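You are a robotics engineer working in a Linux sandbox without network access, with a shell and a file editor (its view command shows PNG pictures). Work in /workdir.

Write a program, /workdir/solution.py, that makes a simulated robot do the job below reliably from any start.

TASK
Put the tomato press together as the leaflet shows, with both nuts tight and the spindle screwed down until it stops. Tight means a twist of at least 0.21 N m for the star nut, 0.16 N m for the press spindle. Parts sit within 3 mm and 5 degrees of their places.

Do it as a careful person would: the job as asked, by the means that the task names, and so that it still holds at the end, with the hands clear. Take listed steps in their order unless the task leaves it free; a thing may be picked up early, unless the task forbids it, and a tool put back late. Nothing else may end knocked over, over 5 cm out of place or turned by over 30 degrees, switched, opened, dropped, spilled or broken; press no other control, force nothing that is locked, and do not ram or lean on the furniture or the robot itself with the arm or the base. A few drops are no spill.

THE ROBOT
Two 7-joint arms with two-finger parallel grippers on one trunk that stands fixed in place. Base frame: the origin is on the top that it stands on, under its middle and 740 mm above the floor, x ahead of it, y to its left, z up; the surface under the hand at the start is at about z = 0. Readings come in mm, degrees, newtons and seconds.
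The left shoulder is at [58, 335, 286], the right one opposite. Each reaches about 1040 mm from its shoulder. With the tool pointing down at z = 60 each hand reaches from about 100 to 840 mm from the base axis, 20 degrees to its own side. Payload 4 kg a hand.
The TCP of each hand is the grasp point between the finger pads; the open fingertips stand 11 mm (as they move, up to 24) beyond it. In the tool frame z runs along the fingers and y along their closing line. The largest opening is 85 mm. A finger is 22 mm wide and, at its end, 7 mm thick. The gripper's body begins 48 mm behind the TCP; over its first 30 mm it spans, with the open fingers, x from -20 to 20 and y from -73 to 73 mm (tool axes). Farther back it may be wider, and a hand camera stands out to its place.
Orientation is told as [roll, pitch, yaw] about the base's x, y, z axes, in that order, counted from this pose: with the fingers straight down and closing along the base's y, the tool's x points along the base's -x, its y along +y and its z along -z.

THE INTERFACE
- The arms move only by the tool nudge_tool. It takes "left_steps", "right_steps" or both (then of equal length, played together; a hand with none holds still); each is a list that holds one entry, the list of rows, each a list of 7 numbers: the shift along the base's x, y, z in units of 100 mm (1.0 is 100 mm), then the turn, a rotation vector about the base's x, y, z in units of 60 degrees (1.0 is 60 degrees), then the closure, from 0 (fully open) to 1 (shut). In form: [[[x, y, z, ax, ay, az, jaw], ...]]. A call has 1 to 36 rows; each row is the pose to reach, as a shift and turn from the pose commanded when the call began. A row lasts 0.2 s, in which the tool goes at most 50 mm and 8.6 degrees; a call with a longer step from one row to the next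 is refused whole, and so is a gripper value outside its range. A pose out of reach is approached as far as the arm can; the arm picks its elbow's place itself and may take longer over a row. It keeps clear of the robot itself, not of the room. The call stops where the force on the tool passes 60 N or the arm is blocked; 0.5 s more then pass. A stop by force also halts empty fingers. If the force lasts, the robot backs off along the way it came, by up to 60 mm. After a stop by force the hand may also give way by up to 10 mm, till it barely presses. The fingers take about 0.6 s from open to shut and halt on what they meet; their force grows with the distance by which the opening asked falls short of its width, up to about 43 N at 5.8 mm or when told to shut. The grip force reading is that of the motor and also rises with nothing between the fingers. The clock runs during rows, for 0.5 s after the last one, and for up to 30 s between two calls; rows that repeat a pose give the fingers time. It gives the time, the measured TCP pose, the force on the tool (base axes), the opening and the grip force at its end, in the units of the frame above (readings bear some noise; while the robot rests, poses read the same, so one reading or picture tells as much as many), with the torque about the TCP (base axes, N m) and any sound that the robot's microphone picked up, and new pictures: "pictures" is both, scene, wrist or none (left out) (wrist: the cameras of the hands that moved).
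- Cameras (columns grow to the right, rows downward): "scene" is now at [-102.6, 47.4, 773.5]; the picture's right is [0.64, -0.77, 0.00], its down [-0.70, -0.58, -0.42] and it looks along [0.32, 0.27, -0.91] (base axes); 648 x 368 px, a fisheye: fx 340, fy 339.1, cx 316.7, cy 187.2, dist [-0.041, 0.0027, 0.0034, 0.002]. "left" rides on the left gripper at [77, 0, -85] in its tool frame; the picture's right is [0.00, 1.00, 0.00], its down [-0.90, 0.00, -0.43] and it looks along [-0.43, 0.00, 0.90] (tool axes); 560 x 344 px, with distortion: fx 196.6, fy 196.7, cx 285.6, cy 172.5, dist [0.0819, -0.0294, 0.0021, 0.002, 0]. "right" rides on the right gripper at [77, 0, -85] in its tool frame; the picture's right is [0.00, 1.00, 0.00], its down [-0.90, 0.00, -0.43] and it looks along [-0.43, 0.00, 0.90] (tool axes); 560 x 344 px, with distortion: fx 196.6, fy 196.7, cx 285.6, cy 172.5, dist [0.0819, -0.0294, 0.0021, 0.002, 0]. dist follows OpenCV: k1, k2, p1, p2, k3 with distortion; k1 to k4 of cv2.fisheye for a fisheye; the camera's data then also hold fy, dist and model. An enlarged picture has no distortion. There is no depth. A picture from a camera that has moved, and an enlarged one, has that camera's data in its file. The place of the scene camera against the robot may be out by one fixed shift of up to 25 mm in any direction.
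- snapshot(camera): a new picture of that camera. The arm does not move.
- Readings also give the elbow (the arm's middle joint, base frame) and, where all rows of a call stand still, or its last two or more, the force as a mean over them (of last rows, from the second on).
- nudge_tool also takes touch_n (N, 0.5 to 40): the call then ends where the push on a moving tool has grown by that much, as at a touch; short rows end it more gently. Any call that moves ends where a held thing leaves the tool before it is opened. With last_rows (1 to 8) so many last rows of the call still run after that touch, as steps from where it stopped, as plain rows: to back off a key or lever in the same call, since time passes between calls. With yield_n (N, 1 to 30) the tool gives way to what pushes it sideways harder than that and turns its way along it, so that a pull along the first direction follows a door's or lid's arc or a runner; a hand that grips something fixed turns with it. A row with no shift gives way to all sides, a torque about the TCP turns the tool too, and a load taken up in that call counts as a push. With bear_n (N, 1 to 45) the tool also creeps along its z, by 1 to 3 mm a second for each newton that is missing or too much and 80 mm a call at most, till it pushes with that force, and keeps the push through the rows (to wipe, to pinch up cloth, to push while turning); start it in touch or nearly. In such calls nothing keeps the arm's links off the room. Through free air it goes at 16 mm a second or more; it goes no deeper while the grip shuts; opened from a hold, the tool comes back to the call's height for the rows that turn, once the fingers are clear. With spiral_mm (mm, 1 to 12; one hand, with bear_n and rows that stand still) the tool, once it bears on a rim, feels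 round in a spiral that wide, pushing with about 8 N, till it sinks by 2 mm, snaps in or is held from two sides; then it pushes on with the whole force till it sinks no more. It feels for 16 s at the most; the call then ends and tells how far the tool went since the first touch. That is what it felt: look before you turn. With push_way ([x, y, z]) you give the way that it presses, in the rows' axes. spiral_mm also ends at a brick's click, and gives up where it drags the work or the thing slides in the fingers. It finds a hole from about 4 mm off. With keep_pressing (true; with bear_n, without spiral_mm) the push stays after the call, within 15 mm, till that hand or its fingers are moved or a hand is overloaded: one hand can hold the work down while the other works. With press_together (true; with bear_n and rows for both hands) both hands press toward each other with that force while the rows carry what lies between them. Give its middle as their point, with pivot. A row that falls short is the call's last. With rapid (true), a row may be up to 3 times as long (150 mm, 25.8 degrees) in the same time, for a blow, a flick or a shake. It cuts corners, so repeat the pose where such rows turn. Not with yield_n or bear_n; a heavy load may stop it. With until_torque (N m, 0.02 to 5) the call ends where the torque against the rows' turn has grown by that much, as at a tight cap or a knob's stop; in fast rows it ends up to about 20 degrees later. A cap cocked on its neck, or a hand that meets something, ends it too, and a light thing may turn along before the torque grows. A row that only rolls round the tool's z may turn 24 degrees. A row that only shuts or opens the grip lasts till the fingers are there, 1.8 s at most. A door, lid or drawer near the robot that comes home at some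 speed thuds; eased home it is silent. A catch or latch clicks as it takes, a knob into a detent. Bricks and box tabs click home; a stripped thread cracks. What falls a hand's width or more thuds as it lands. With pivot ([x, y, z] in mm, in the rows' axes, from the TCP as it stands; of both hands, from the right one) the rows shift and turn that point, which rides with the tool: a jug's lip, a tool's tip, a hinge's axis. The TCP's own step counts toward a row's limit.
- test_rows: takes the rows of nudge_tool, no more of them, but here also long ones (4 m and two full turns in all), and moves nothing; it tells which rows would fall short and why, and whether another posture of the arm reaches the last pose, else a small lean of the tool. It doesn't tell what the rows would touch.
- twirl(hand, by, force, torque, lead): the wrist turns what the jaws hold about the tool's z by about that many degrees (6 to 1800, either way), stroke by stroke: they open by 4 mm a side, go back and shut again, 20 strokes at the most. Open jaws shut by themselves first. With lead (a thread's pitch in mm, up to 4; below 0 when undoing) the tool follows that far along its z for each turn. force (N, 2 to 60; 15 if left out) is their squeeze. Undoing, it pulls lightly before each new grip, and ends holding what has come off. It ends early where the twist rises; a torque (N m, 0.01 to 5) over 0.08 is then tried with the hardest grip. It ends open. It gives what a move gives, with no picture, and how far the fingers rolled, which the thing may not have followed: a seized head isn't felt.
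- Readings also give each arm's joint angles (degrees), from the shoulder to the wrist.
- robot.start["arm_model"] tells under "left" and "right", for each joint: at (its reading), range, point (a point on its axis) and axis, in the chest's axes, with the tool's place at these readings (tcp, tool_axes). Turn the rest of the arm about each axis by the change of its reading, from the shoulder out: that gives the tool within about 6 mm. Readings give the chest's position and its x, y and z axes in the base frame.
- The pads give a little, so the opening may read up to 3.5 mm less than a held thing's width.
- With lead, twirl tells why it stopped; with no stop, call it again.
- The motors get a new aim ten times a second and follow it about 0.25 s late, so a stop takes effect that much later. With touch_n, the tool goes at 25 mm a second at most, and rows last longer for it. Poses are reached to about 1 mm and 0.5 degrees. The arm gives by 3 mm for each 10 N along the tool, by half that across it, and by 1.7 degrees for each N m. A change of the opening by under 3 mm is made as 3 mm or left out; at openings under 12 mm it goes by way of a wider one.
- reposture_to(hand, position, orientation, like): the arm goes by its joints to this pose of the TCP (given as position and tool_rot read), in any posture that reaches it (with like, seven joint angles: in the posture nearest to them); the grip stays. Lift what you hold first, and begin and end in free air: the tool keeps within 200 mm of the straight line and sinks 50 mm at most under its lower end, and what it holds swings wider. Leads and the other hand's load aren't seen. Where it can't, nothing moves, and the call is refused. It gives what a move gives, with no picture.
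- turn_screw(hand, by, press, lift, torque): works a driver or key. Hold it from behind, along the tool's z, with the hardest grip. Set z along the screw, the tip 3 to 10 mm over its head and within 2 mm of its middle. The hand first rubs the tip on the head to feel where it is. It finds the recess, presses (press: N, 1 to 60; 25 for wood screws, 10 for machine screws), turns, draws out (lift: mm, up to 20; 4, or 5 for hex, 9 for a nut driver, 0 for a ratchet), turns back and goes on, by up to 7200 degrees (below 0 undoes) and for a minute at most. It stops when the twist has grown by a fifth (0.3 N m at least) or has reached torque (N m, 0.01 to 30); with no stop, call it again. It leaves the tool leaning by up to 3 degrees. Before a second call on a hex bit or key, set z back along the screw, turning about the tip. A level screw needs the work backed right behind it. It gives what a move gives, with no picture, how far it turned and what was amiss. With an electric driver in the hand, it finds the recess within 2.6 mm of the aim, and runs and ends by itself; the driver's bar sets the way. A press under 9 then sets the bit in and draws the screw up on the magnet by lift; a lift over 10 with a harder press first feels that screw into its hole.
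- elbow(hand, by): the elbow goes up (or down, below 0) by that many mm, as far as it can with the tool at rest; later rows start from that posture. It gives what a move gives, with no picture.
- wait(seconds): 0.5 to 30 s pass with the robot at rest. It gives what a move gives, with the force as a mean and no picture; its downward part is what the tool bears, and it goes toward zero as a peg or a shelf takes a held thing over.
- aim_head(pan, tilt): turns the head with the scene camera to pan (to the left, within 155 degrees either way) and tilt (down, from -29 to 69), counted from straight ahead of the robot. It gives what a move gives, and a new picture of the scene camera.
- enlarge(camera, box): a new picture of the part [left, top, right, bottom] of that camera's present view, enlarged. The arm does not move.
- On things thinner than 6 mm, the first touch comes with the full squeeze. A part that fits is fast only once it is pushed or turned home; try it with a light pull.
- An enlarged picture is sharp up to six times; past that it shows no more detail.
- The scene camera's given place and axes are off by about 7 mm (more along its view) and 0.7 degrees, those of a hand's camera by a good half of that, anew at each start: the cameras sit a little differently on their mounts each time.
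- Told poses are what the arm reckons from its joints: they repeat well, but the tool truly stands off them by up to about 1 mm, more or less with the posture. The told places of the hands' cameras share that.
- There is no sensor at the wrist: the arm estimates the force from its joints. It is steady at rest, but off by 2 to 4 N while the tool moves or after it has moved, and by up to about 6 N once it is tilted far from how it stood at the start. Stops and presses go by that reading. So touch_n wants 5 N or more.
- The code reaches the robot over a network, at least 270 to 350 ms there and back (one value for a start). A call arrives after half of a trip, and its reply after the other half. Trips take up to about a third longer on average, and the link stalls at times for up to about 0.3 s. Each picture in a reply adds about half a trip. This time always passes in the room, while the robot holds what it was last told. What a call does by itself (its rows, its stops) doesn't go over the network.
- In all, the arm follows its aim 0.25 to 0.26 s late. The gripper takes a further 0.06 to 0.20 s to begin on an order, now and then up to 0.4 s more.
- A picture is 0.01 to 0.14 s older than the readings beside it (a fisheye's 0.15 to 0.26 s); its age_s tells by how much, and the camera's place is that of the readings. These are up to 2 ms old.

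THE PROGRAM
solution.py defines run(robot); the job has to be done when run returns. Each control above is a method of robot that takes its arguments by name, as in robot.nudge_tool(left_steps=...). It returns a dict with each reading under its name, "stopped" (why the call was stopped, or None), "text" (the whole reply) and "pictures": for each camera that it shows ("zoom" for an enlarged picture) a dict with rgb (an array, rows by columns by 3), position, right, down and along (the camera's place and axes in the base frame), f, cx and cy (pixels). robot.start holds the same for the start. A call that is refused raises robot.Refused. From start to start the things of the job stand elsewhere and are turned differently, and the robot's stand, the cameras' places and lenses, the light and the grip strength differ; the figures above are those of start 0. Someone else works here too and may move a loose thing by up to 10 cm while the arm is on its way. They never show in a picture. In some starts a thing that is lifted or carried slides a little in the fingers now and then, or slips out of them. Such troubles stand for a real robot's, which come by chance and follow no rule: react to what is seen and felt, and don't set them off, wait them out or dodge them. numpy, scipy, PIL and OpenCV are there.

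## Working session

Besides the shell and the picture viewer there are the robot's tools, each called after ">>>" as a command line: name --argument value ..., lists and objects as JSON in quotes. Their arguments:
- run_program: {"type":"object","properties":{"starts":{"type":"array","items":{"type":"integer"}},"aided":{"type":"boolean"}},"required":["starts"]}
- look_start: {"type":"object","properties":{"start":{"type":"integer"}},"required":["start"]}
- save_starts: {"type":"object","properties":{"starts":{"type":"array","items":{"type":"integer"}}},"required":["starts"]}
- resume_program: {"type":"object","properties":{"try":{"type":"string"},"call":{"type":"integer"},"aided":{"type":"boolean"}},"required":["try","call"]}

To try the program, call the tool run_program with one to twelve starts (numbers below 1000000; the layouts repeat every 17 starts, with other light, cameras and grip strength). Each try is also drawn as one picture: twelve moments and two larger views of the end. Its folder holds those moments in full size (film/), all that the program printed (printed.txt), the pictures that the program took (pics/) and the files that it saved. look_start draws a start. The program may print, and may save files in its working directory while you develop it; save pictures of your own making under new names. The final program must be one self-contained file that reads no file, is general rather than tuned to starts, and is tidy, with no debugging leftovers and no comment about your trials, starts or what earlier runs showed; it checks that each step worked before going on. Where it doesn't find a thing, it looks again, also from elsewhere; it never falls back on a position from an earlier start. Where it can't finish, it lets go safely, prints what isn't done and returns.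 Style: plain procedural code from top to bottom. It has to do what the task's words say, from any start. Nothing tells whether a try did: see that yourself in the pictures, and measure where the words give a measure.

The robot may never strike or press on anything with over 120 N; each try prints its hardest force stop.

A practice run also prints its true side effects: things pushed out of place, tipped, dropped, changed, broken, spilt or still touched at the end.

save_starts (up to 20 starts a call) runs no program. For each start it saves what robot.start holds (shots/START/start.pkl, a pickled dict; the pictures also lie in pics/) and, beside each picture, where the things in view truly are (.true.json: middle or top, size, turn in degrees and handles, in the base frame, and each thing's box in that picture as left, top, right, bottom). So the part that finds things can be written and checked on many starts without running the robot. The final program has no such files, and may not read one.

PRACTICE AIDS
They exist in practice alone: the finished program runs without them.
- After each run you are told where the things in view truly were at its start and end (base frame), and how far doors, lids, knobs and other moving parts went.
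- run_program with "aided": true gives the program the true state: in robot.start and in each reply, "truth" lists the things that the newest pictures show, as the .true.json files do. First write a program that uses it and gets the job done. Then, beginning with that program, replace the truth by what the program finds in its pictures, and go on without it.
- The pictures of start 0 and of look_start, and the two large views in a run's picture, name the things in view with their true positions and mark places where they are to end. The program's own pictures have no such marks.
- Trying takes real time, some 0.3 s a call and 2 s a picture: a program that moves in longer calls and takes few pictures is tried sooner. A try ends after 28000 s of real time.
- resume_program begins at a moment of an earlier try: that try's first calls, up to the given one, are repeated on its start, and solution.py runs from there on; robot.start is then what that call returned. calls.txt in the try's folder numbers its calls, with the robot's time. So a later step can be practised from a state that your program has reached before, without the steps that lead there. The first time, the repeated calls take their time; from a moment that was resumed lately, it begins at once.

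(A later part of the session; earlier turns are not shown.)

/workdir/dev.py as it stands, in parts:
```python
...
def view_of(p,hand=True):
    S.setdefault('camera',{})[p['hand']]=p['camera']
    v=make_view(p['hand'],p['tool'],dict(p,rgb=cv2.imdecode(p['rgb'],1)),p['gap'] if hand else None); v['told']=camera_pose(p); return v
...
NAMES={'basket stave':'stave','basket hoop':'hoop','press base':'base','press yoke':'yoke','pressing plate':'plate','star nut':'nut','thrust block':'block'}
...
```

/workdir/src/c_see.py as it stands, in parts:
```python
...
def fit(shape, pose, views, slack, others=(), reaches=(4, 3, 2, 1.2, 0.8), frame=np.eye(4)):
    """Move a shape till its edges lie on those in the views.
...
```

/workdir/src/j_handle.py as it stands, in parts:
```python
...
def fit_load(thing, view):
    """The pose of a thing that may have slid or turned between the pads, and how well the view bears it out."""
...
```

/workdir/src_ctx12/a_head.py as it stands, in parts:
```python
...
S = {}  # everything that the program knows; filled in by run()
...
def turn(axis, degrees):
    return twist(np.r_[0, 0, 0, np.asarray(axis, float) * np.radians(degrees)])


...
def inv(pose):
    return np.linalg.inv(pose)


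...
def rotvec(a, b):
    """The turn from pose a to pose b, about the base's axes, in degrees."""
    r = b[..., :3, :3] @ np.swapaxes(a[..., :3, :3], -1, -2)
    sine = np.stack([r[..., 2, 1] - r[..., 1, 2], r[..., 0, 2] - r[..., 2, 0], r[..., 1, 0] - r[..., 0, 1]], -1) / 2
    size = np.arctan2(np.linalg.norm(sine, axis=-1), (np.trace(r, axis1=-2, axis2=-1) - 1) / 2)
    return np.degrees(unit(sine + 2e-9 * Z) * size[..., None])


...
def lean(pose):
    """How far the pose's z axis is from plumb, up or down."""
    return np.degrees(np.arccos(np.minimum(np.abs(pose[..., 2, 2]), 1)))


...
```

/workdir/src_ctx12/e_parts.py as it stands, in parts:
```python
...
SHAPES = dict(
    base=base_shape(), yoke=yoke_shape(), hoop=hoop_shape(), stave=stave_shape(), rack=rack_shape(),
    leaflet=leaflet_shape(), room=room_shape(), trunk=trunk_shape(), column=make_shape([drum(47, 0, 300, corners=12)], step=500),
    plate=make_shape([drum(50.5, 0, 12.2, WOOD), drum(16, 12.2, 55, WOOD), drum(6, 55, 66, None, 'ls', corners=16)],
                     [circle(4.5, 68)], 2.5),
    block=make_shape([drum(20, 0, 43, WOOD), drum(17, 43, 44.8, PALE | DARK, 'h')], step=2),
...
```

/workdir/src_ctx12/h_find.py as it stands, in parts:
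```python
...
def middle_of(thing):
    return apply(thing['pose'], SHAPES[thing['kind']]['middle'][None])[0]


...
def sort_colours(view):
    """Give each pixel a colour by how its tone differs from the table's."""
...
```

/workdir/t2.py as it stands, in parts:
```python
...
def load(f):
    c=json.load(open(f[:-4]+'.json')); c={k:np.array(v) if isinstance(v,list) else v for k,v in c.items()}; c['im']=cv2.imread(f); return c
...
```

```bash
cd /workdir && cat src/i_plan.py
```

```text
# ---------------------------------------------------------------- choosing grips and places

# a grip may mount a thing, stand it up, only carry it, or only drag or push it
FINAL, TURNING, CARRYING, DRAGGING = 1, 2, 3, 4
APPROACH = 40.0
TWIRL_ROLL = 85.0


def grips_at(point, up, closing, leans, width, rank, cost=0.0):
    """Grips from the side 'up' whose pads reach down to the point, leaning about the closing line."""
    found = []
    for side, a in grid([1, -1], leans):
        along = turn(closing, a)[:3, :3] @ -up
        pose = shift(*(point + up * (8 * np.cos(np.radians(a)) + 11 * abs(np.sin(np.radians(a)))) - along * (fingertip(width) - 8)))
        pose[:3, :3] = np.c_[np.cross(side * closing, along), side * closing, along]
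        found.append(dict(pose=pose, hold=pose, width=width, rank=rank, cost=cost + (a / 50) ** 2))
    return found


def pinches(kind, point, closing, width):
    """Carrying grips from all round a closing line through this point, where the part itself isn't in the hand's way."""
    ups = [turn(closing, a)[:3, :3] @ np.cross(closing, X if closing[2] else Z) for a in range(0, 360, 18)]
    grips = [grip for up in ups for grip in grips_at(point - 6.5 * up, up, closing, [0], width, CARRYING, 2)]
    hand = np.vstack([hand_points(round(width) + 8)[0] - back * Z for back in (0, 25)])
    points = apply(np.array([grip['pose'] for grip in grips]), hand)
    blocked = np.any([inside(solid, points, 1.5) for solid in SHAPES[kind]['solids']], axis=(0, 2))
    return [grip for grip, hit in zip(grips, blocked) if not hit]


def stave_grips():
    grips = []
    for end, face in grid([1, -1], [1, -1]):
        for place, cost in ((34, 0.0), (18, 0.3)):
            for up, closing, depth, width in ((Y, X, -3.8, 32), (X, Y, -9, 10)):
                point = depth * face * up + end * place * Z
                toward = np.cross(face * up, end * Z) @ closing
                grips += grips_at(point, face * up, closing, toward * np.array([33, 44, 55]), width, TURNING, cost - 0.5)
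                grips += grips_at(point, face * up, closing, toward * np.array([-30, -15, 0, 18]), width, CARRYING, 0.5 - cost)
    for end in (1, -1):
        for place, closing, width in ((0, Z, 36), (0, X, 2), (25, Z, 2), (-25, Z, 2), (25, X, 2), (-25, X, 2)):
            grips += grips_at(np.array([0, 6 * end, place]), end * Y, closing, [0, 25, -25, 45, -45], width, DRAGGING, abs(place) / 25 - width / 60)
        grips += grips_at(28 * end * Z, end * Z, Y, [0, 15, -15], 10, FINAL)
        grips += grips_at(28 * end * Z, end * Z, Y, [35, -35], 10, CARRYING)
        grips += grips_at(28 * end * Z, end * Z, X, [0, 20, -20, 40, -40], 32, CARRYING)
    return grips


def yoke_grips():
    """A skew grip rolls the yoke flat against the pads, so it then holds it like the level one."""
    grips = pinches('yoke', 51.5 * Z, Z, 25) + pinches('yoke', 51.5 * Z, Y, 31.6)
    for side in (1, -1):
        for x, z, closing, width in ((40, 49, Z, 18), (62, 48, Z, 16.5), (40, 49, Y, 22.6), (70, 48, Y, 22.6), (116, 6, X, 66)):
            grips += pinches('yoke', np.array([x * side, 0, z]), closing, width)
        grips += grips_at(np.array([30 * side, 0, 38]), Z, Y, [0, 15, -15], 22.6, FINAL)
        grips += grips_at(np.array([115 * side, 0, 1.2]), Z, X, [56, -56, 63, -63], 70, TURNING)
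        for x in (30, 62):
            level = grips_at(np.array([x * side, 0, 38]), Z, Y, [0, 20, -20, 40, -40], 22.6, CARRYING, x / 30)
            grips += level + [dict(grip, pose=shift(0, 0, 48) @ turn(X, a) @ shift(0, 0, -48) @ grip['pose'], width=26, cost=grip['cost'] + abs(a) / 6)
                              for grip in level for a in (12, -12, 21, -21)]
    return grips


def grips_across(kind, closing):
    """The grips on a round part with this closing line."""
    if kind == 'hoop':
        return [grip for side in (1, -1) for leans, rank in (([0], FINAL), ([25, -25], CARRYING))
                for grip in grips_at(64.7 * side * closing + 4 * Z, Z, closing, leans, 19.5, rank)]
    # how deep the pads reach, from the top (1) or from the bottom (-1), with which leans, and the width there
    table = dict(plate=[(24, 1, [0, 20], 32, FINAL), (24, 1, [40, 65], 32, CARRYING), (21, 1, [75], 32, TURNING)],
                 block=[(16, 1, [0, 20], 40, FINAL), (10, 1, [40, 52], 40, TURNING), (35, -1, [40, 52, 75], 40, CARRYING)],
                 nut=[(10, 1, [0], 29, FINAL), (6, 1, [15], 29, CARRYING), (3, 1, [30, 45], 29, TURNING), (21, -1, [45, 75], 29, CARRYING)],
                 spindle=[(56, 1, [0], 53, FINAL), (72, -1, [50, 60], 53, TURNING)])
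    return [grip for height, side, leans, width, rank in table[kind]
            for grip in grips_at(height * Z, side * Z, closing, sorted({*leans, *np.negative(leans)}), width, rank)]


def round_grips(kind):
    grips = [grip for closing in ring(1.0, 0, 24)[:12] for grip in grips_across(kind, closing)]
    # the heights and widths at which a part may be pinched across its axis, and with the distance from that, along it
    across, (height, width, out) = dict(plate=([(42, 32)], (6.1, 12.2, 39)), block=([(12, 40), (33, 40)], (22.4, 44.8, 4)),
                                        nut=([(11.5, 29)], (11, 22, 3)), spindle=([(25, 12), (65, 53)], (65.7, 16.6, 19)),
                                        hoop=([], (8, 16, 66)))[kind]
    some = pinches(kind, height * Z + out * X, Z, width)
    some += [grip for z, size in across for aside in [0, 6][:1 + (size > 20)] for grip in pinches(kind, z * Z + aside * Y, X, size)]
    grips += [dict(grip, pose=turn(Z, a) @ grip['pose'], hold=turn(Z, a) @ grip['hold']) for grip in some for a in range(0, 360, 18)]
    if kind == 'spindle':
        up = turn(X, -LYING)[:3, 2]
        level = (grips_at(64.4 * Z - 8 * up, up, X, [-40, -20, 0, 20, 40], 53, CARRYING)
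                 + grips_at(33 * Z - 9 * up, up, X, [-40, -20, 0, 20, 40], 12, CARRYING, 1))
        grips += [dict(grip, pose=turn(Z, a) @ grip['pose'], hold=turn(Z, a) @ grip['pose'], cost=grip['cost'] + abs(a) / 25)
                  for grip in level for a in (0, 24, -24)]
    return grips


@functools.cache
def grips_on(kind):
    """All grips on a kind of part. A grip's pose is that of the tool in the part's frame as it closes, its hold that afterward."""
    grips = stave_grips() if kind == 'stave' else yoke_grips() if kind == 'yoke' else round_grips(kind)
    for grip in grips if kind in ('plate', 'yoke') else []:
        if grip['rank'] == TURNING and grip['hold'][2, 0] < 0:
            grip['rank'] = CARRYING  # the camera would meet the table before the part stands
    return grips


def hand_costs(hand, tools, opening, skip):
    """What it costs to bring the hand to each of these poses along its fingers; 999 where it can't be."""
    costs = np.full(len(tools), 999.0)
    index = np.flatnonzero((tools[:, 2, 2] < -0.15) & (apply(tools, grid([-11, 11], [-opening / 2, opening / 2], [fingertip(opening)]))[..., 2].min(1) > -1.5))
    room = np.full(len(index), 30.0)
    for back in (0, APPROACH):
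        if len(index):
            room = np.minimum(room, hand_room(hand, tools[index] @ shift(0, 0, -back), opening, skip) - back / 10)
            index, room = index[room > 0.5], room[room > 0.5]
    if len(index):
        poses = np.vstack([tools[index], shift(0, 0, APPROACH) @ tools[index], tools[index] @ shift(0, 0, -APPROACH)])
        reach = postures(hand, poses)[1].reshape(3, -1).max(0)
        costs[index] = reach + 2 * np.maximum(0, 1 - room / 14) ** 2
    failures = sum(np.exp(-(distance(tools, tool) / 70) ** 2 - (angle(tools, tool) / 35) ** 2) for tool in S['shunned'])
    return np.where(failures > 1.9, 999, costs + 3 * failures)


def usable_grips(hand, thing, pose, rank):
    """The grips of this rank that the hand can take on the thing at this pose, the cheapest first."""
    spin = turn(Z, heading(pose[2, :3]) - 90 if thing['kind'] in ROUND and lean(pose) > 10 else 0)
    grips = [dict(grip, pose=spin @ grip['pose'], hold=spin @ grip['hold']) for grip in grips_on(thing['kind']) if grip['rank'] == rank]
    skews = [abs(pose[2, :3] @ grip['pose'][:3, 1]) for grip in grips]
    found = []
    for spare, most in [(0, 0.42)] if rank == DRAGGING else [(11, 0.42), (6, 0.8 if pose is thing['pose'] and thing.get('fallen') else 0.42)]:
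        for width in {grip['width'] for grip, skew in zip(grips, skews) if skew < most}:
            some = [grip for grip, skew in zip(grips, skews) if skew < most and grip['width'] == width]
            costs = hand_costs(hand, pose @ np.array([grip['pose'] for grip in some]), width + spare, [thing])
            found += [dict(grip, opening=width + spare, cost=grip['cost'] + cost) for grip, cost in zip(some, costs) if cost < 99]
        if found:
            break
    return sorted(found, key=lambda grip: grip['cost'])


def way_out(hand, thing, grip):
    """Shifts that free a gripped thing: straight up, or first out from under what is above it. None if there are none."""
    pose = thing['pose']
    ways = ring(1.0, 0, 8, heading(pose[:3, 2]))[[0, 4, 2, 6, 1, 3, 5, 7]]
    tight = min(load_room(hand, thing, pose[None])[0], 0) - 1.0
    for slide in [np.zeros(3), *(25 * ways), *(50 * ways[:2]), *(80 * ways[:2])]:
        corners = [slide + 1.5 * Z, slide + APPROACH * Z]
        steps = [corners[0] * part for part in span(0, 1, 0.2)] + [corners[0] + z * Z for z in span(0, APPROACH, 6)]
        poses = np.array([shift(*step) @ pose for step in steps])
        if (load_room(hand, thing, poses).min() > tight and hand_room(hand, poses @ grip['pose'], grip['width'], [thing]).min() > 0
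                and postures(hand, poses[-1:] @ grip['pose'])[1][0] < 99):
            return corners if slide.any() else corners[1:]
    return None


def roll_costs(hand, start, tools):
    """A price on long ways and long turns of the wrist."""
    first, lasts = to_polar(hand, start), to_polar(hand, tools)
    return np.abs(lasts[:, 5] - first[5]) / 400 + distance(start, tools) / 700


def wound_back(hand, kind, place, roll=TWIRL_ROLL):
    """The tool plumb over this place, low around a threaded part, and rolled so that it has room to screw it in."""
    bearing, reach = to_polar(hand, shift(*place) @ DOWN)[:2]
    width = grips_on(kind)[0]['width']
    return from_polar(hand, [[bearing, reach, THREADS[kind]['tips'] + fingertip(width), 0, 0, roll]])[0]


def seat_costs(hand, kind, hold, width, seats, skip):
    """What it costs the hand to set a part, so held, on each of these seats in the press."""
    tools = press_pose() @ seats @ hold
    costs = hand_costs(hand, tools, width + 6, skip)
    if kind in THREADS:
        strokes = np.array([wound_back(hand, kind, (press_pose() @ seats[0])[:3, 3], roll) for roll in (TWIRL_ROLL, -TWIRL_ROLL)])
        costs += postures(hand, strokes)[1].max() + np.abs(to_polar(hand, tools)[:, 5] - TWIRL_ROLL) / 100
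    return costs


def best_seat(hand, thing, grip, start, seats):
    """Of the seats in the press, the cheapest for a thing held by this grip, and its cost."""
    costs = seat_costs(hand, thing['kind'], grip['hold'], grip['width'], seats, [thing]) + roll_costs(hand, start, press_pose() @ seats @ grip['hold'])
    return seats[costs.argmin()], costs.min()


def make_task(kind, seats):
    """What a step's plans work toward: the seats, the hand that is to mount the part, and what each of its holds costs there."""
    holds = {hold_key(grip): grip for grip in grips_on(kind) if grip['rank'] == FINAL}
    tasks = []
    for hand, extra in (('left', 0), ('right', 4)):
        costs = {key: seat_costs(hand, kind, grip['hold'], grip['width'], seats, loose(kind)).min() for key, grip in holds.items()}
        tasks.append(dict(seats=seats, fitter=hand, costs=costs, cost=extra + min(costs[key] + holds[key]['cost'] for key in holds)))
        if tasks[0]['cost'] < 4:
            break
    return min(tasks, key=lambda task: task['cost'])


def hold_key(grip):
    """What a grip has in common with those that differ only by a turn about the part's own axis."""
    return tuple(np.round(grip['hold'][2], 1))


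def free_spots(hand, thing):
    """Bare places on the table near this arm and well away from the trunk, and the room around each."""
    spots = np.vstack([ring(r, 0, int(r / 5.5)) for r in span(230, 680, 35)])
    spots = np.r_[arm_foot(hand), 0] + spots[SIDE[hand] * heading(spots) > -85]
    spots = spots[on_table(spots, 70) & (np.linalg.norm(spots, axis=1) > 280) & (SIDE[hand] * spots[:, 1] > -130)]
    room = np.min([room_at(spots + z * Z, [thing], 110) for z in (4, 45, 100)], 0)
    return spots, np.minimum(room, clutter_room(spots))


def next_cost(thing, pose, rank, task):
    """What it would cost the mounting hand to go on from this pose of a thing with a grip of this rank."""
    grips = usable_grips(task['fitter'], thing, pose, rank)
    return min((grip['cost'] + (task['costs'][hold_key(grip)] if rank == FINAL and task['costs'] else 0) for grip in grips), default=999)


def best_spot(hand, thing, grip, start, rank, task):
    """A free place to set a thing down so that the mounting hand then has a grip of this rank: the pose and its cost."""
    kind, radius, hold = thing['kind'], SHAPES[thing['kind']]['radius'], grip['hold']
    side = dict(spindle=LYING, yoke=86, plate=129, hoop=0).get(kind, 90)
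    tilts = [side, -side] if rank == TURNING or kind == 'spindle' else [0, 180] if kind == 'stave' else [0]
    across = hold[:3, 1] if abs(hold[2, 1]) < 0.7 else hold[:3, 0]
    axis = unit(across * [1, 1, 0]) if kind in ROUND else X if kind == 'yoke' else np.eye(3)[np.abs(across).argmax()]
    rests = np.array([resting(kind, turn(Z, yaw) @ turn(axis, tilt)) for yaw, tilt in grid(span(0, 340, 20), tilts)])
    rests = rests[((rests @ hold)[:, 2, 2] < -0.15)]
    spots, room = free_spots(task['fitter'], thing)
    spots, room = spots[room > min(radius, 45)], room[room > min(radius, 45)]
    if not len(rests) or not len(spots):
        return None, 999
    poses = np.tile(rests, (len(spots), 1, 1))
    poses[:, :3, 3] += np.repeat(spots, len(rests), 0)
    costs = roll_costs(hand, start, poses @ hold) + distance(poses, press_pose()) / 700 + np.repeat(1 - room / 110, len(rests)) * 2
    # an arm has the most freedom at middling distances, with its fingers leaning outward farther out and inward nearer
    polar = to_polar(hand, poses @ hold)
    costs += (polar[:, 5] / 170) ** 4 + ((polar[:, 1] - 450 + 4 * polar[:, 4]) / 250) ** 2
    costs += ((np.linalg.norm(poses[:, :2, 3] - arm_foot(task['fitter']), axis=1) - 430) / 250) ** 2
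    costs += 1.5 * np.maximum(0, (220 - from_edges(poses[:, :3, 3])) / 100) ** 2
    costs += 1.5 * (from_rod(press_pose()[:3, 3], start[:3, 3] * [1, 1, 0], poses[:, :3, 3] * [1, 1, 0]) < 120)
    order, found = costs.argsort()[:1500], []
    for batch in np.array_split(order, max(1, len(order) // 100)):
        corners = apply(poses[batch], SHAPES[kind]['corners'])
        batch = batch[on_table(corners, 25).all(1) & (clutter_room(corners).min(1) > 12) & (load_room(hand, thing, poses[batch]) > 12)]
        total = costs[batch] + hand_costs(hand, poses[batch] @ hold, grip['opening'], [thing])
        found += [(total[n] + next_cost(thing, poses[batch[n]], rank, task), batch[n]) for n in total.argsort()[:4] if total[n] < 99]
        if sum(cost < 99 for cost, _ in found) > 2:
            break
    cost, best = min(found, default=(999, 0))
    return (poses[best] if cost < 99 else None), cost


def right_way_up(thing):
    """Whether a part lies so that one grip may take it and mount it."""
    if thing['kind'] == 'stave':
        return lean(thing['pose']) < 45
    return tilt_of(thing['pose']) < (110 if thing['kind'] == 'spindle' else 30)


def plan_move(hand, thing, task):
    """How to take a thing a step toward the task's seats, or with none just elsewhere.

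    The plan has a grip and an aim: the rank of grip that the thing is set down for, or None if it is mounted.
    """
    aims = [(FINAL, TURNING), (TURNING, TURNING), (TURNING, CARRYING), (FINAL, CARRYING)]
    if right_way_up(thing):
        aims = [(None, FINAL)] * (hand == task['fitter'] and bool(task['costs']))
        aims += [(FINAL, FINAL), (FINAL, CARRYING), (FINAL, TURNING)] + [(TURNING, CARRYING)] * bool(thing.get('fallen'))
    for aim, rank in aims:
        plans, tried = [], set()
        grips = [grip for grip in usable_grips(hand, thing, thing['pose'], rank) if aim or task['costs'][hold_key(grip)] < 99]
        for grip in grips[:60]:
            if len(tried) > 12 or plans and (len(plans) >= (1 if aim else 4) or grip['cost'] > plans[0]['cost']):
                break
            shifts = None if aim and hold_key(grip) in tried else way_out(hand, thing, grip)
            if shifts is not None:
                tool = thing['pose'] @ grip['pose']
                tried.add(hold_key(grip))
                cost = (best_spot(hand, thing, grip, tool, aim, task) if aim else best_seat(hand, thing, grip, tool, task['seats']))[1]
                cost += grip['cost'] + roll_costs(hand, tool_pose(hand), tool[None])[0] + 0.5 * len(shifts)
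                plans += [dict(hand=hand, thing=thing, grip=grip, aim=aim, task=task, cost=cost)] * int(cost < 99)
        if plans:
            return min(plans, key=lambda plan: plan['cost'])
    return None


def pushes(hand, thing, way):
    """The ways to set the shut fingers behind a part that is to be pushed this way, the cheapest first."""
    middle, across = middle_of(thing) * [1, 1, 0], np.cross(Z, way)
    points = apply(thing['pose'], thing_points(thing['kind'])) - middle
    behind = middle + way * ((points[np.abs(points @ across) < 15] @ way).min() - 17) + 4 * Z
    grips = [grip for closing in (way, across) for grip in grips_at(behind, Z, closing, [0, 20, -20, 40, -40], 2, DRAGGING)]
    costs = hand_costs(hand, np.array([grip['pose'] for grip in grips]), 2, [])
    found = [dict(grip, pose=inv(thing['pose']) @ grip['pose'], opening=2, cost=grip['cost'] + cost) for grip, cost in zip(grips, costs) if cost < 99]
    return sorted(found, key=lambda grip: grip['cost'])


def plan_drag(hand, thing, task):
    """How to drag a lying stave, or to push another part that is on the table, to where the fingers have room to grip it."""
    pose, pushed = thing['pose'], thing['kind'] != 'stave'
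    presses = usable_grips(hand, thing, pose, DRAGGING)
    if bounds(thing)[0][2] > 3 if pushed else not presses:
        return None
    slides = np.vstack([ring(length, 0, 24 if pushed else 16) for length in (20, 40, 70, 110)])
    paths = np.array([[shift(*part * slide) @ pose for part in span(0, 1, 1 / 12)] for slide in slides])
    room = load_room(hand, thing, paths.reshape(-1, 4, 4)).reshape(len(slides), -1)
    farther = np.linalg.norm(paths[:, -1, :2, 3] - arm_foot(hand), axis=1) - np.linalg.norm(pose[:2, 3] - arm_foot(hand))
    costs = farther / 50 * (not pushed) + np.linalg.norm(slides, axis=1) / 60 - room[:, -1] / 10
    free = np.flatnonzero((room.min(1) > min(room[0, 0], 3) - 1 - 3 * pushed) & on_table(paths[:, -1, :3, 3], 45 + 55 * pushed))
    plans = []
    for n in sorted(free, key=lambda n: costs[n]):
        grips = (pushes(hand, thing, unit(slides[n])) if pushed else presses)[:6]
        grip = next((grip for grip in grips if hand_costs(hand, paths[n, ::3] @ grip['pose'], grip['opening'], [thing]).max() < 99), None)
        if grip:
            then = next(filter(None, (usable_grips(hand, thing, paths[n, -1], rank) for rank in (FINAL, TURNING, CARRYING))), None)
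            cost = costs[n] + grip['cost'] + (then[0]['cost'] + (then[0]['rank'] == CARRYING) if then else 9)
            plans.append(dict(hand=hand, thing=thing, grip=grip, aim=DRAGGING, task=task, slide=slides[n], cost=cost))
    return min(plans, key=lambda plan: plan['cost'], default=None)


def plan_clearing(hand, thing, task):
    """How to take away another part that keeps the hand from this one."""
    for other in neighbours(thing):
        if other['kind'] in TOPPLED and other['kind'] != thing['kind'] and 'seat' not in other:
            forget(other)
            helps = plan_move(hand, thing, task)
            S['things'].append(other)
            plan = helps and plan_move(hand, other, dict(task, fitter='left', costs=None))
            if plan:
                return plan
    return None


def nut_costs(margin):
    """What it costs at worst to turn each nut, if its post stands off by this much."""
    return np.array([max(make_task('nut', shift(*off) @ seats_for('nut', place))['cost'] for off in ring(margin, 0, 4)) for place in (0, 1)])


def plan_shift(place, lengths):
    """How to slide the press, by this one of its posts, the shortest way to where a hand can turn both nuts."""
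    base = things('base')[0]
    pose, press, plans = base['pose'], [base] + S['seated'], []
    post = seats_for('nut', place)[0, :3, 3] * [1, 1, 0] + 62 * Z
    grips = [grip for closing in ring(1.0, 0, 12)[:6] for grip in grips_at(post, Z, closing, [0, 15, -15, 30, -30], 18, DRAGGING)]
    holds = np.array([grip['pose'] for grip in grips])
    reach = {hand: hand_costs(hand, pose @ holds, 40, []) + [grip['cost'] - SIDE[hand] for grip in grips] for hand in SIDE}
    for length in lengths:
        for slide in ring(length, 0, 16):
            path = np.array([shift(*part * slide) @ pose for part in (0.25, 0.5, 0.75, 1)])
            points = apply(path, thing_points('base'))
            if on_table(points, 10).all() and min(room_at(points, press).min(), clutter_room(points).min()) > 4:
                move_press(path[-1])
                cost = nut_costs(9).sum()
                for hand in SIDE if cost < 99 else ():
                    costs = reach[hand] + np.max([hand_costs(hand, step @ holds, 40, press) for step in path[1::2]], 0)
                    plans += [dict(hand=hand, grip=grips[costs.argmin()], slide=slide, cost=8 * cost + costs.min())] * int(costs.min() < 99)
                move_press(pose)
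        if plans:
            return min(plans, key=lambda plan: plan['cost'])
    return None
```

```bash
cd /workdir && cat t85.py t86.py t89.py; cat build.py; cat x4.py
```

```text
from dev import *
# t85.py part(0|1) tag: replay fit_load in chains; results in /tmp/L_tag_part.pkl
part=int(sys.argv[1]); res=[]; KINDS=os.environ.get('KINDS','').split()
for f in sorted(glob.glob('loads2/*.pkl'))[part::2]:
    last=None
    for p in pickle.load(open(f,'rb')):
        th=dict(p['things'][0]); S['table']=p['table']
        if KINDS and th['kind'] not in KINDS: continue
        first=last is None or not np.array_equal(last['origin'],th['origin'])
        if not first: th['grip']=last['grip']; th['nominal']=last['nominal']; th['gripped']=last['gripped']
        else: th['nominal']=th['gripped']=th['grip']
        v=view_of(p); t0=time.time(); sort_colours(v)
        pose,sup=fit_load(th,v)
        if sup>float(os.environ.get('SUP',.4)): th['grip']=inv(v['tool'])@pose
        pose=v['tool']@th['grip']; last=th
        c=[t for t in (p['truth'] or []) if NAMES.get(t['name'])==th['kind']]; err=terr=None
        if c:
            m=middle_of(dict(th,pose=pose)); t=min(c,key=lambda t:np.linalg.norm(np.array(t['centre'])-m))
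            err=np.array(t['centre'])-m; tl=tilt_of(pose); terr=min(abs(t['tilt']-tl),abs(180-t['tilt']-tl)) if th['kind']=='stave' else abs(t['tilt']-tl)
            if np.linalg.norm(err)>25: err=terr=None
        ch=th['grip']@inv(th['nominal'])
        res.append(dict(run=p['run'],i=p['i'],kind=th['kind'],width=th['width'],sup=sup,err=err,terr=terr,first=first,pose=pose,pitch=rotvec(np.eye(4),ch),move=middle_of(dict(th,pose=th['grip']))-middle_of(dict(th,pose=th['nominal'])),cpu=time.time()-t0))
pickle.dump(res,open('/tmp/L_%s_%d.pkl'%(sys.argv[2],part),'wb'))
import pickle,sys,numpy as np
np.set_printoptions(precision=1,suppress=True)
for tag in sys.argv[1:]:
    R=sum((pickle.load(open('/tmp/L_%s_%d.pkl'%(tag,k),'rb')) for k in (0,1)),[])
    for kind in sorted({r['kind'] for r in R}):
        Q=[r for r in R if r['kind']==kind]; A=[r for r in Q if r['err'] is not None]
        e=np.array([np.linalg.norm(r['err']) for r in A]+[0]); te=np.array([r['terr'] for r in A]+[0])
        print(tag,kind,len(Q),len(A),'err med %.1f p95 %.1f >4.5: %d'%(np.median(e),np.percentile(e,95),(e>4.5).sum()),'tilt med %.1f p95 %.1f >3.5: %d'%(np.median(te),np.percentile(te,95),(te>3.5).sum()),'sup med %.2f <.5: %d'%(np.median([r['sup'] for r in Q]),sum(r['sup']<.5 for r in Q)),'cpu %.2f'%np.mean([r['cpu'] for r in Q]))
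    if tag==sys.argv[-1]:
        for r in R:
            if r['err'] is not None and (np.linalg.norm(r['err'])>5.5 or r['terr']>3.5): print(r['run'][4:],r['i'],r['kind'],'w%.0f'%r['width'],'F'*r['first'],'sup %.2f'%r['sup'],r['err'],'terr %.1f'%r['terr'],'pitch',r['pitch'],'move',r['move'])
import sys,glob,re,numpy as np
np.set_printoptions(precision=1,suppress=True,linewidth=200)
V=lambda s:[np.array(x.split(),float) for x in re.findall(r'\[([-\d\.e\+ ]+)\]',s)]
rows=[]
for run in sys.argv[1:]:
  for d in sorted(glob.glob('runs/%s_start*'%run)):
    L=[re.sub(' +',' ',l.strip()) for l in open(d+'/log.txt')]
    for i,l in enumerate(L):
        if ' pick stave' in l and ' aim 1 ' in l:
            seg=[]
            for m in L[i+1:]:
                if ' pick ' in m or 'STEP' in m: break
                seg.append(m)
            lo=[m for m in seg if ' load ' in m]; fe=[m for m in seg if ' feel' in m]
            if any(' lost ' in m for m in seg) or len(lo)!=2 or len(fe)!=2: continue
            g=any(re.search(r'gone stave \[.* 50\. *\]',m) for m in seg)
            p=[V(m)[1] for m in lo]; r,f=V(fe[1])[:2]
            rows.append([g,p[0][1],p[1][1],p[0][1]+p[1][1],r[2],f[2],'stopped' in fe[1],float(l.split('lean ')[1].split()[0]),min(float(m.split('support ')[1].split()[0]) for m in lo),np.hypot(*r[:2]),np.hypot(*f[:2])])
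R=np.array(rows,float); F=R[:,0]>0
print(len(R),F.sum()); print('p1 p2 sum resz fz stopped lean sup resxy fxy'); print(R[F,1:])
for lo,hi in((0,.5),(.5,1),(1,1.5),(1.5,2.5),(2.5,99)):
    m=(abs(R[:,3])>=lo)&(abs(R[:,3])<hi); print('pitch',lo,hi,m.sum(),F[m].sum())
for lo,hi in((-9,.5),(.5,1),(1,1.5),(1.5,2),(2,3),(3,99)):
    m=(R[:,4]>=lo)&(R[:,4]<hi); print('resz',lo,hi,m.sum(),F[m].sum())
for lo,hi in((0,34),(34,50),(50,99)):
    m=(R[:,7]>=lo)&(R[:,7]<hi); print('lean',lo,hi,m.sum(),F[m].sum())
print('stopped',R[:,6].sum(),F[R[:,6]>0].sum())
"""build.py [FILE]: src/*.py (+ devrun.py + FILE) -> solution.py;  build.py final: strip dev lines"""
import sys,glob,re
a=sys.argv[1] if len(sys.argv)>1 else None
s=''.join(open(f).read() for f in sorted(glob.glob('/workdir/src/*.py')))
if a=='final': s=''.join(l for l in s.splitlines(True) if not l.rstrip().endswith('#dev'))
else: s+='\n'+open('/workdir/devrun.py').read()+(open(a).read() if a else '')
compile(s,'solution.py','exec'); open('/workdir/solution.py','w').write(s); print(len(s.splitlines()),'lines')
class Late(BaseException): pass
_command=command
def command(name,**k):
    if S['read']['t']>LIMIT: raise Late()
    return _command(name,**k)
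LIMIT=2500
def run(robot):
    import traceback
    try:
        begin(robot)
        for kind,place in JOB:
            log('STEP',kind,place,'cpu',round(time.process_time()))
            try: ok=do_step(kind,place) and mind_block()
            except Exception: log(traceback.format_exc()); ok=False
            if not ok:
                print('FAIL',kind,place); log('FAIL',kind,place)
                if S['held']['left'] or S['held']['right'] or kind=='yoke': break
        park(S['active']); report()
    except Late: print('late')
```

```bash
cd /workdir && cat > tt.py <<'EOF'
import pickle,numpy as np
from dev import *
np.set_printoptions(precision=1,suppress=True,linewidth=200)
R=sum((pickle.load(open('/tmp/L_new_%d.pkl'%k,'rb')) for k in (0,1)),[])
R={(r['run'],r['i']):r for r in R}
rows=[]
for f in sorted(glob.glob('loads2/*.pkl')):
    last=None
    for p in pickle.load(open(f,'rb')):
        th=p['things'][0]
        if th['kind']!='stave' : continue
        first=last is None or not np.array_equal(last['origin'],th['origin'])
        if first: nom=th['grip']
        last=th
        r=R.get((p['run'],p['i']))
        if r is None or not p['truth'] or th['width']<20: continue
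        tool=view_of(p)['tool']
        c=[t for t in p['truth'] if NAMES.get(t['name'])=='stave']
        if not c: continue
        m=middle_of(dict(th,pose=r['pose'])); t=min(c,key=lambda t:np.linalg.norm(np.array(t['centre'])-m))
        if np.linalg.norm(np.array(t['centre'])-m)>25: continue
        tt=min(t['tilt'],180-t['tilt'])
        rows.append([lean(tool@nom),lean(r['pose']),tt,r['pitch'][1],r['sup'],first,lean(tool)])
        if abs(r['pitch'][1])>0.6 or abs(tt-lean(tool@nom))>1.5: print(p['run'][4:],p['i'],np.array(rows[-1]), np.array(t['centre'])-middle_of(dict(th,pose=tool@nom)))
rows=np.array(rows); print(len(rows)); print(t)
EOF
python3 tt.py
```

```text
start100 145 [ 0.3  1.9  2.  -1.6  1.   1.  57.3] [-0.5 -1.8 -1.3]
start100 147 [ 1.7  0.1  0.  -1.7  1.   0.  55.3] [ 1.2 -1.5 -1.7]
start102 96 [ 0.5  2.8  2.   2.3  0.9  1.  56.5] [-1.2  1.4 -1.5]
start102 98 [ 2.4  0.2  0.   2.5  1.   0.  59.4] [-1.2  1.4 -0.7]
start102 120 [89.5 89.9 90.   0.6  0.8  0.  29.5] [0.9 2.5 1. ]
start102 134 [ 0.4  1.9  0.   2.   1.   1.  57.1] [ 0.3 -1.   0.3]
start102 136 [ 1.8  0.2  1.   1.9  0.9  0.  58.8] [ 0.4 -1.3 -1.2]
start102 152 [ 0.5  0.1  1.   0.6  1.   0.  56.5] [ 1.7 -0.9 -4.1]
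start103 175 [89.6 89.8 90.   0.6  0.9  0.   0.5] [0.6 0.5 0.3]
start104 127 [ 0.1  1.4  0.  -1.4  1.   1.  57. ] [0.2 0.  0.1]
start104 129 [ 1.4  0.2  2.  -1.4  0.9  0.  55.6] [0.6 0.6 0.6]
start105 66 [ 0.2  1.5  1.   1.6  0.9  1.  57.1] [-0.2  0.9  0.5]
start105 68 [ 1.6  0.1  1.   1.6  1.   0.  58.6] [-0.1  0.7  0.4]
start106 157 [89.8 89.3 89.  -0.9  0.9  1.  29.8] [ 0.3  1.1 -1.1]
start106 159 [89.8 89.3 90.  -0.9  1.   0.  29.8] [-0.4  1.  -0.9]
start106 181 [89.9 89.1 90.   0.8  0.9  0.  14.9] [ 0.3  0.4 -0.6]
start107 43 [ 0.3  2.2  1.  -1.9  1.   1.  57.3] [-0.9 -0.3 -1.8]
start107 45 [ 1.7  0.3  2.  -1.7  1.   0.  55.3] [-0.6  0.7 -2.1]
start107 59 [ 0.2  1.6  0.  -1.6  1.   1.  57. ] [-0.6  0.1 -1.6]
start107 61 [ 1.5  0.3  1.  -1.3  1.   0.  55.6] [-0.5  0.1 -0.1]
start107 105 [ 0.2  1.   0.  -0.7  1.   1.  57.2] [-0.4 -0.2 -1.2]
start109 65 [89.5 86.5 86.  -4.   0.9  0.  14.5] [ 0.5 -0.5 -1.7]
start109 84 [89.6 88.6 90.  -1.   0.8  1.   0.4] [ 1.6  1.1 -0.1]
start109 86 [88.5 88.4 89.  -3.1  0.8  0.   1.5] [1.2 1.5 0.1]
start109 89 [ 0.1  0.7  1.  -0.7  1.   1.  56.9] [ 0.9 -1.1 -1.2]
start109 91 [ 0.6  0.3  1.  -0.7  1.   0.  56.5] [ 0.4 -0.8 -1.5]
start109 117 [89.5 89.9 90.  -0.6  0.9  0.   0.5] [ 0.1 -0.1 -0.3]
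start109 120 [ 0.2  2.   2.   1.8  0.9  1.  57.1] [-0.2  2.   1. ]
start109 122 [ 1.4  0.5  1.   1.8  1.   0.  55.6] [0.1 2.  1.1]
start111 46 [ 0.3  1.8  1.  -1.9  0.8  1.  56.8] [-0.1 -0.9 -0.4]
start111 70 [89.8 88.9 90.   0.9  0.8  1.   0.3] [ 0.1  0.3 -1.6]
start111 72 [89.1 89.2 89.   1.7  1.   0.   0.9] [-0.1  0.1 -0.7]
start113 100 [89.7 88.4 90.   1.3  0.8  1.   0.3] [-0.2  1.5  0. ]
start113 117 [ 0.4  1.1  2.   0.2  1.   1.  57. ] [ 0.8  0.1 -0.3]
start114 36 [ 0.3  1.9  1.   1.7  0.9  1.  56.8] [-0.2 -0.   0.5]
start114 38 [ 1.8  0.3  1.   1.5  0.9  0.  58.8] [ 0.2 -0.1  0.8]
start115 56 [ 0.3  2.7  3.   2.5  1.   1.  57.2] [-0.8  1.5 -1.6]
start115 58 [ 2.6  0.1  0.   2.6  1.   0.  54.4] [-0.7  0.9 -1. ]
start115 68 [90.  88.7 90.   1.3  0.8  1.   0.3] [ 0.3  0.4 -0.2]
start115 70 [88.7 89.3 89.   2.   0.9  0.   1.4] [ 0.6  0.1 -0.5]
start116 102 [89.9 89.  90.   0.9  0.9  0.  15.1] [-0.1 -0.2  0.3]
start116 107 [ 0.2  1.7  0.  -1.8  1.   0.  56.9] [-0.6 -0.3 -1.1]
start116 113 [ 0.4  1.6  0.  -1.2  1.   0.  57.3] [ 0.5  0.  -1.7]
157
{'name': 'basket stave', 'centre': [370.0, 130.0, 67.0], 'size': [32.0, 10.0, 100.0], 'yaw': 159.0, 'tilt': 0, 'foot_top_z': [17.0, 117.0]}
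```

```bash
cd /workdir && cat t88.py; python3 t88.py 022 023 024 021 020 | cut -c1-260 | tail -50
```

```text
import sys,glob,re
# t88.py run..: staves stood up, and whether they stayed standing
for run in sys.argv[1:]:
  n=bad=0
  for d in sorted(glob.glob('runs/%s_start*'%run)):
    L=[re.sub(' +',' ',l.strip()) for l in open(d+'/log.txt')]
    for i,l in enumerate(L):
        if ' pick stave' in l and ' aim 1 ' in l:
            seg=[]
            for m in L[i+1:]:
                if ' pick ' in m or 'STEP' in m: break
                seg.append(m)
            if any(' lost ' in m for m in seg) or sum(' load ' in m for m in seg)<2: continue
            n+=1
            g=[m for m in seg if re.search(r'gone stave \[.* 50\. *\]',m)]
            if g:
                bad+=1
                if len(sys.argv)==2:
                    print(d[5:],l[:90])
                    for m in [m for m in seg if re.search(' load | feel|lifted|SOUND',m)][1:]+g[:1]: print('     ',m[:100] if 'SOUND' not in m else 'SOUND')
  print(run,'stood',n,'fell',bad)
022 stood 35 fell 1
023 stood 34 fell 1
024 stood 113 fell 7
021 stood 62 fell 3
020 stood 51 fell 1
```

```bash
cd /workdir && python3 t88.py 022 | cut -c1-200;  python3 t88.py 023 | cut -c1-200; python3 t88.py 024 | cut -c1-200
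```

```text
022_start104 613 pick stave left [303.6 619.1 5. ] aim 1 lean 33.0 open 43 TRUE-est [ 0.4 -0.1 -0. ] ya
      620 lifted 31.9 [ 1.3 -0.2 -2.2] [-0.07, 0.24, 0.09]
      624 load stave [ 1.8 -0. -1.5] [ 0.2 -1.4 0.2] support 0.99 TRUE-est [ 0.3 -1.2 0.3] yaw 180.0 tilt 
      628 load stave [-0.1 -0. -0.1] [ 0.1 -0. 0.1] support 0.94 TRUE-est [ 0.7 -0.7 0.6] yaw 180.0 tilt 1
      631 feel [ 0.3 -0.5 1.5] [-0.4 -0.5 -0.7]
      SOUND
      639 gone stave [327.4 464.3 50. ] shown 1.00 own 0.11 bare 0.78
022 stood 35 fell 1
023_start116 728 pick stave left [463.5 159.8 5. ] aim 1 lean 33.0 open 43 TRUE-est [ 0.5 0.2 -0. ] yaw
      735 lifted 31.9 [ 1.2 -0.9 -3. ] [0.14, 0.13, 0.19]
      739 load stave [0.6 0. 0.9] [ 0.1 -0.1 -0.1] support 0.96 TRUE-est [ 0.5 0.5 -0.9] yaw 140.0 tilt 18
      743 load stave [ 2. -0. -1.2] [-0. -1.7 -0. ] support 0.95 TRUE-est [-0.8 -0.6 0.2] yaw 140.0 tilt 1
      747 feel [ 1. -0.5 1.5] [-0.1 0.2 6. ]
      SOUND
      761 gone stave [392.1 101.6 50. ] shown 1.00 own 0.00 bare 1.00
023 stood 34 fell 1
024_start120 651 pick stave left [412.9 590.9 5. ] aim 1 lean 33.0 open 43
      657 lifted 32.0 [ 0.1 1.3 -1.7] [-0.38, -0.01, -0.07]
      669 load stave [ 1.1 -0. 0.4] [0.1 0. 0. ] support 0.82
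      672 load stave [ 2. -0.1 -1. ] [ 0. -1.8 0.1] support 0.84
      676 feel stopped in row 3 [ 0.4 -0. 2. ] [ 0.3 -0.2 2.2]
      684 gone stave [431.6 621.5 50. ] shown 1.00 own 0.00 bare 1.00
024_start121 828 pick stave left [686.4 604.2 5. ] aim 1 lean 33.0 open 43
      835 lifted 32.1 [1. 3.3 1.2] [-0.54, 0.15, -0.1]
      839 load stave [-0.4 0.1 0.2] [ 0.5 -0. -0.6] support 0.91
      842 load stave [-1.9 0.1 0.6] [-0.1 1.9 -0.2] support 0.97
      846 feel [0. 0.8 1.8] [ 2.2 -2.9 3.4]
      SOUND
      854 gone stave [348.1 611.9 50. ] shown 1.00 own 0.00 bare 1.00
024_start122 570 pick stave left [433.7 562.3 5. ] aim 1 lean 33.0 open 43
      581 lifted 31.9 [ 0.3 -1. -0.2] [0.26, -0.17, -0.21]
      586 load stave [-0.7 0.1 0.4] [0.1 0.7 0.7] support 0.92
      589 load stave [-0.4 0.1 0.6] [ 0.1 -0.1 0. ] support 0.90
      593 feel stopped in row 3 [0.2 0.2 1.7] [ 1.3 -2.1 3.7]
      600 gone stave [470.5 563.6 50. ] shown 1.00 own 0.11 bare 0.78
024_start122 831 pick stave left [411.9 69.6 5. ] aim 1 lean 33.0 open 43
      838 lifted 31.9 [ 1.2 -0.2 -0.5] [0.01, -0.13, -0.03]
      843 load stave [-1.8 0.1 1.5] [ 0.2 1.8 -0.6] support 0.89
      847 load stave [ 0.2 0. -0.1] [-0. -0.2 0. ] support 1.00
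      851 feel [-0.3 -0.2 1. ] [-1.1 0.1 6. ]
      859 gone stave [371.2 73.9 50. ] shown 1.00 own 0.33 bare 0.67
024_start124 253 pick stave left [ 81.2 638.1 5. ] aim 1 lean 33.0 open 43
      260 lifted 32.0 [ 1.2 -2.3 1.4] [0.25, 0.25, -0.07]
      264 load stave [ 1.8 0. -1.2] [-0.2 -1.8 0.4] support 0.90
      268 load stave [ 4. -0.2 1.5] [ 0.4 -0.3 -0.2] support 0.95
      272 feel stopped in row 2 [-0.1 -0.2 1.8] [ 0.9 -1.3 1.6]
      SOUND
      284 gone stave [ 60. 663.8 50. ] shown 1.00 own 0.00 bare 1.00
024_start126 202 pick stave left [816.3 538.2 50. ] aim 1 lean 72.0 open 43
      208 lifted 32.0 [-0.3 -4.9 1.8] [0.23, 0.5, 0.63]
      220 load stave [ 0.1 -0.2 0.3] [-0.2 -0.7 -0.4] support 0.97
      224 load stave [-0.1 -0. 0.2] [-0.1 -0.1 -0. ] support 0.99
      227 feel [-0.5 0.5 0.8] [ 0.3 -5.1 -0.2]
      236 gone stave [313. -27.1 50. ] shown 1.00 own 0.00 bare 1.00
024_start126 298 pick stave left [371.2 567.2 5. ] aim 1 lean 33.0 open 43
      304 lifted 32.0 [-0.5 0.7 -0.5] [-0.15, -0.25, 0.09]
      308 load stave [ 3. 0.1 -0.6] [-0.3 -2.3 -0.2] support 0.93
      311 load stave [-0. -0. 0.2] [ 0. -0.1 0. ] support 0.98
      315 feel [0.5 0.1 1.4] [ 1. -4.1 4.2]
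      322 gone stave [365. 465.8 50. ] shown 1.00 own 0.44 bare 0.56
024 stood 113 fell 7
```

```bash
cd /workdir && cat > t90.py <<'EOF'
from dev import *
np.set_printoptions(precision=1,suppress=True,linewidth=200)
part=int(sys.argv[1]); rows=[]
for f in sorted(glob.glob('loads2/*.pkl'))[part::2]:
    last=None
    for p in pickle.load(open(f,'rb')):
        th=dict(p['things'][0]); S['table']=p['table']
        if th['kind']!='stave' or th['width']<20: last=None; continue
        first=last is None or not np.array_equal(last['origin'],th['origin'])
        if first: nom=th['grip']
        last=th; th['grip']=nom
        v=view_of(p); sort_colours(v); tool=v['tool']
        if lean(tool@nom)>20: continue
        pose,sup=fit_load(th,v)
        out=[rotvec(np.eye(4),inv(tool)@pose@inv(nom))[1]]
        for start in (-2,0,2):
            g=tool@turn(Y,start)@nom; g[:3,3]+=(middle_of(dict(th,pose=pose))-middle_of(dict(th,pose=g)))
            for k in range(2):
                g,s2=fit(SHAPES['stave'],g,[v],[3,0.4,3,1,4,1],reaches=(1.4,1.0,0.6,0.4),frame=inv(g)@tool)
            out.append(rotvec(np.eye(4),inv(tool)@g@inv(nom))[1])
        tt=-1
        c=[t for t in p['truth'] or [] if NAMES.get(t['name'])=='stave']
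        if c:
            m=middle_of(dict(th,pose=pose)); t=min(c,key=lambda t:np.linalg.norm(np.array(t['centre'])-m))
            if np.linalg.norm(np.array(t['centre'])-m)<25: tt=min(t['tilt'],180-t['tilt'])
        rows.append((p['run'],p['i'],first,np.array(out),sup,s2,tt,lean(tool@nom)))
pickle.dump(rows,open('/tmp/P_%d.pkl'%part,'wb'))
EOF
time (python3 t90.py 0 & python3 t90.py 1; wait); cat > tt.py <<'EOF'
import pickle,numpy as np
np.set_printoptions(precision=1,suppress=True,linewidth=200)
R=sum((pickle.load(open('/tmp/P_%d.pkl'%k,'rb')) for k in (0,1)),[])
O=np.array([r[3] for r in R]); print(len(O)); print(np.percentile(O,[2,10,25,50,75,90,98],axis=0))
for run in sorted({r[0] for r in R}):
    Q=[r for r in R if r[0]==run]; print(run[4:],' '.join('%s%.1f%s'%('| '*r[2],r[3][2],'(%d)'%r[6] if r[6]>=0 and r[2] else '') for r in Q))
EOF
python3 tt.py
```

```text
484
[[-1.9 -2.3 -1.3 -0.8]
 [-0.5 -1.3 -0.6 -0.2]
 [-0.3 -0.6 -0.3  0. ]
 [-0.  -0.1  0.   0.4]
 [ 0.2  0.1  0.4  1.2]
 [ 0.4  0.6  1.   1.7]
 [ 2.2  1.1  1.6  2.6]]
start85 | -0.1 -0.3 | 1.1 1.6 | 0.3 0.1 | -1.0 -1.2 | -0.6 -0.7 | -0.8 -0.8 | -0.4 -0.3 | -1.0 -1.2 | -0.4 -0.8 | -0.5 -0.7
start89 | -0.0 -0.0 | -0.1 -0.1 | -0.4 -0.4 | 0.0 0.0 | 0.0 0.0 | -0.3 -0.3 | 0.3 0.7 | 1.1 -0.0 | -0.1 -0.1 | 0.0 0.0
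start91 | -0.6 -0.6 | -0.3 -0.3 | -0.1 1.1 | -0.5 -0.5 | -0.3 -0.3 | -0.0 -0.0 | -0.0 -0.1 | 0.6 -0.0 | -0.2 -0.6 | -0.1 -0.0
start92 | 0.1 0.1 | 0.7 0.7 | 0.7 0.7 | 1.0 0.9 | 0.3 0.3 | 1.3 1.1 | 0.5 0.1 | 0.3 0.3 | 0.4 0.4 | -1.0 -1.3
start96 | 0.3 0.3 | 0.3 0.4 | 0.0 0.0 | 3.6 3.8 | 0.4 -0.2 | 1.2 1.6 | -0.1 -0.2 | 0.2 1.2 | -0.6 0.7 | -1.3 -0.3 | -1.1 -0.2 | 0.2 1.3
start97 | 1.8 2.1 | -0.0 0.0 | 0.1 0.1 | -0.1 -0.1 | -0.0 -0.0 | 0.1 0.0 | 0.3 0.3 | 1.5 -0.5 | 0.2 0.2 | -0.2 1.1
start100 | -0.0(0) -0.1 | 0.5(1) 0.8 | -2.2(2) -2.2
start101 | -0.1(1) -0.1 | -0.4(0) 0.2 | -0.1(0) 0.0
start102 | 2.9(2) 1.6 | 1.2(1) 1.1 | 1.5(0) 1.7 | 0.8(0) 0.8
start103 | 0.4(0) 0.4 | 0.4(0) 0.4 | 0.1(0) 0.1
start104 | 0.4(0) -0.8 | 0.3(0) 0.3 | 0.2(1) 0.2 | 0.4 1.5 | 0.5(0) -0.2
start105 | 0.3(0) 0.3 | -0.0(0) -0.0 | 0.6(1) 1.3 | 0.1(1) 0.1
start106 | -0.3(0) -0.3 | 0.5(0) 0.3 | -0.0(1) 1.0 | -0.1(0) -0.1
start107 | 0.1(1) -0.6 | 0.6(0) -0.4 | -0.6 -0.6 | -0.5(0) -0.7
start108 | 0.4(1) 0.5 | 0.7(1) -0.3 | -0.2(0) -0.2 | -0.2(1) -0.2
start109 | -0.3(1) -0.3 | -1.6(1) -1.6 | -3.1 -3.0 | 1.9(2) 1.9
start110 | 1.4(0) 1.2 | 0.2(0) 0.2
start111 | -0.7(1) -0.5 | 0.2(1) 0.2 | 0.5(1) 0.5
start112 | -0.3(1) -0.4
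start113 | -0.4(0) -0.4 | -0.4(1) -0.3 | -0.2(1) -0.2 | 1.2(2) 1.2
start114 | 1.0(1) 1.0 | -0.1(0) -0.1 | -0.2 -0.2 | 0.1(1) 0.1 | 0.0(1) 0.0
start115 | 0.1(1) 0.1 | -0.5(0) 0.5 | 0.3(3) 0.3 | 0.0(0) 0.0
start116 | -0.4(0) -0.4 | -0.4(0) -0.3 | -0.7(0) -0.1 | 0.9(0) 0.4 | 0.8(0) -0.4 | -0.1(0) -0.1
start117 | -0.1(0) -0.2 | -0.3(1) -0.3 | 0.4 -0.6 | -1.0(1) 0.3 | 0.8(0) 0.2
start118 | -0.2 -0.2 | -0.1 -0.0 | 0.2 -0.3 | 0.4 -0.4 | -0.5 -0.4 | -0.1 0.2 | 0.1 0.1 | -3.1 -3.0
start119 | -0.6 -0.5 | 0.3 0.4 | -0.4 -0.4 | 0.9 0.9 | -0.7 -0.8 | -0.2 -0.2 | -0.9 -0.7 | -0.0 -0.0 | -0.4 0.1
start120 | -0.3 -0.3 | -0.1 -0.0 | 0.1 0.1 | 0.8 -0.3 | -0.9 -0.5 | 0.2 0.6 | -0.1 -0.7 | 0.3 0.2 | -0.1 -0.1
start121 | -0.0 -0.1 | 0.4 1.1 | -0.5 -0.5 | 0.8 0.6 | 0.1 0.1 | -0.1 0.1 | 0.2 0.2 | 1.2 0.9 | -0.4 0.1 | 0.2 0.2
start122 | 0.4 0.4 | 0.6 0.6 | 1.5 1.3 | 0.6 0.6 | 1.0 1.0 | 1.6 0.8 | 1.1 0.7 | 0.5 1.0 | 1.0 1.1 | -0.1 -0.0 | 1.6 1.3
start123 | -0.2 -0.2 | 0.1 0.0 | -0.1 -0.0 | -0.1 -0.1 | 0.8 0.9 | -0.5 -0.5 | 0.3 -0.0 | 0.0 0.1 | -0.1 -0.2
start124 | 0.1 0.2 | -0.3 0.3 | -0.3 -0.2 | -0.1 -0.1 | -0.1 -0.1 | 0.1 0.0 | -0.9 -0.0 | 0.6 0.4 | 0.1 0.1 | 0.9 0.2 | -0.3 -0.3
start125 | -0.5 -0.5 | -0.5 -0.6 | 1.4 0.7 | -0.4 -0.3 | -0.3 -0.3 | -0.5 -0.6 | 0.3 0.2 | 0.2 -0.2 | 0.5 -0.3 | -0.3 -0.2
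start126 | -0.7 -0.8 | -1.4 -0.6 | -0.4 -0.4 | 0.4 0.2 | -0.7 0.4 | 0.7 1.1 | -0.3 -0.3 | -0.7 -0.7 | 0.5 0.4 | 0.2 0.1 | 0.3 0.1 | -0.4 -0.5 | -0.1 -0.1
start127 | -0.3 -0.3 | -0.3 -0.3 | -0.3 -0.2 | 0.0 0.0 | 0.2 0.7 | 0.1 0.1 | 0.9 0.3 | -0.1 -0.1
start128 | 0.3 0.2 | 0.0 -0.0 | 0.1 -0.1 | 0.1 0.2 | 0.2 0.2 | 0.2 0.2 | -0.0 -0.0 | 0.3 -0.1 | 0.5 0.9
start129 | -0.1 -0.1 | -0.2 -0.3 | 0.3 0.3 | -0.1 -0.2 | -0.2 -0.2
real	2m31.796s
user	4m48.778s
sys	0m0.464s
```

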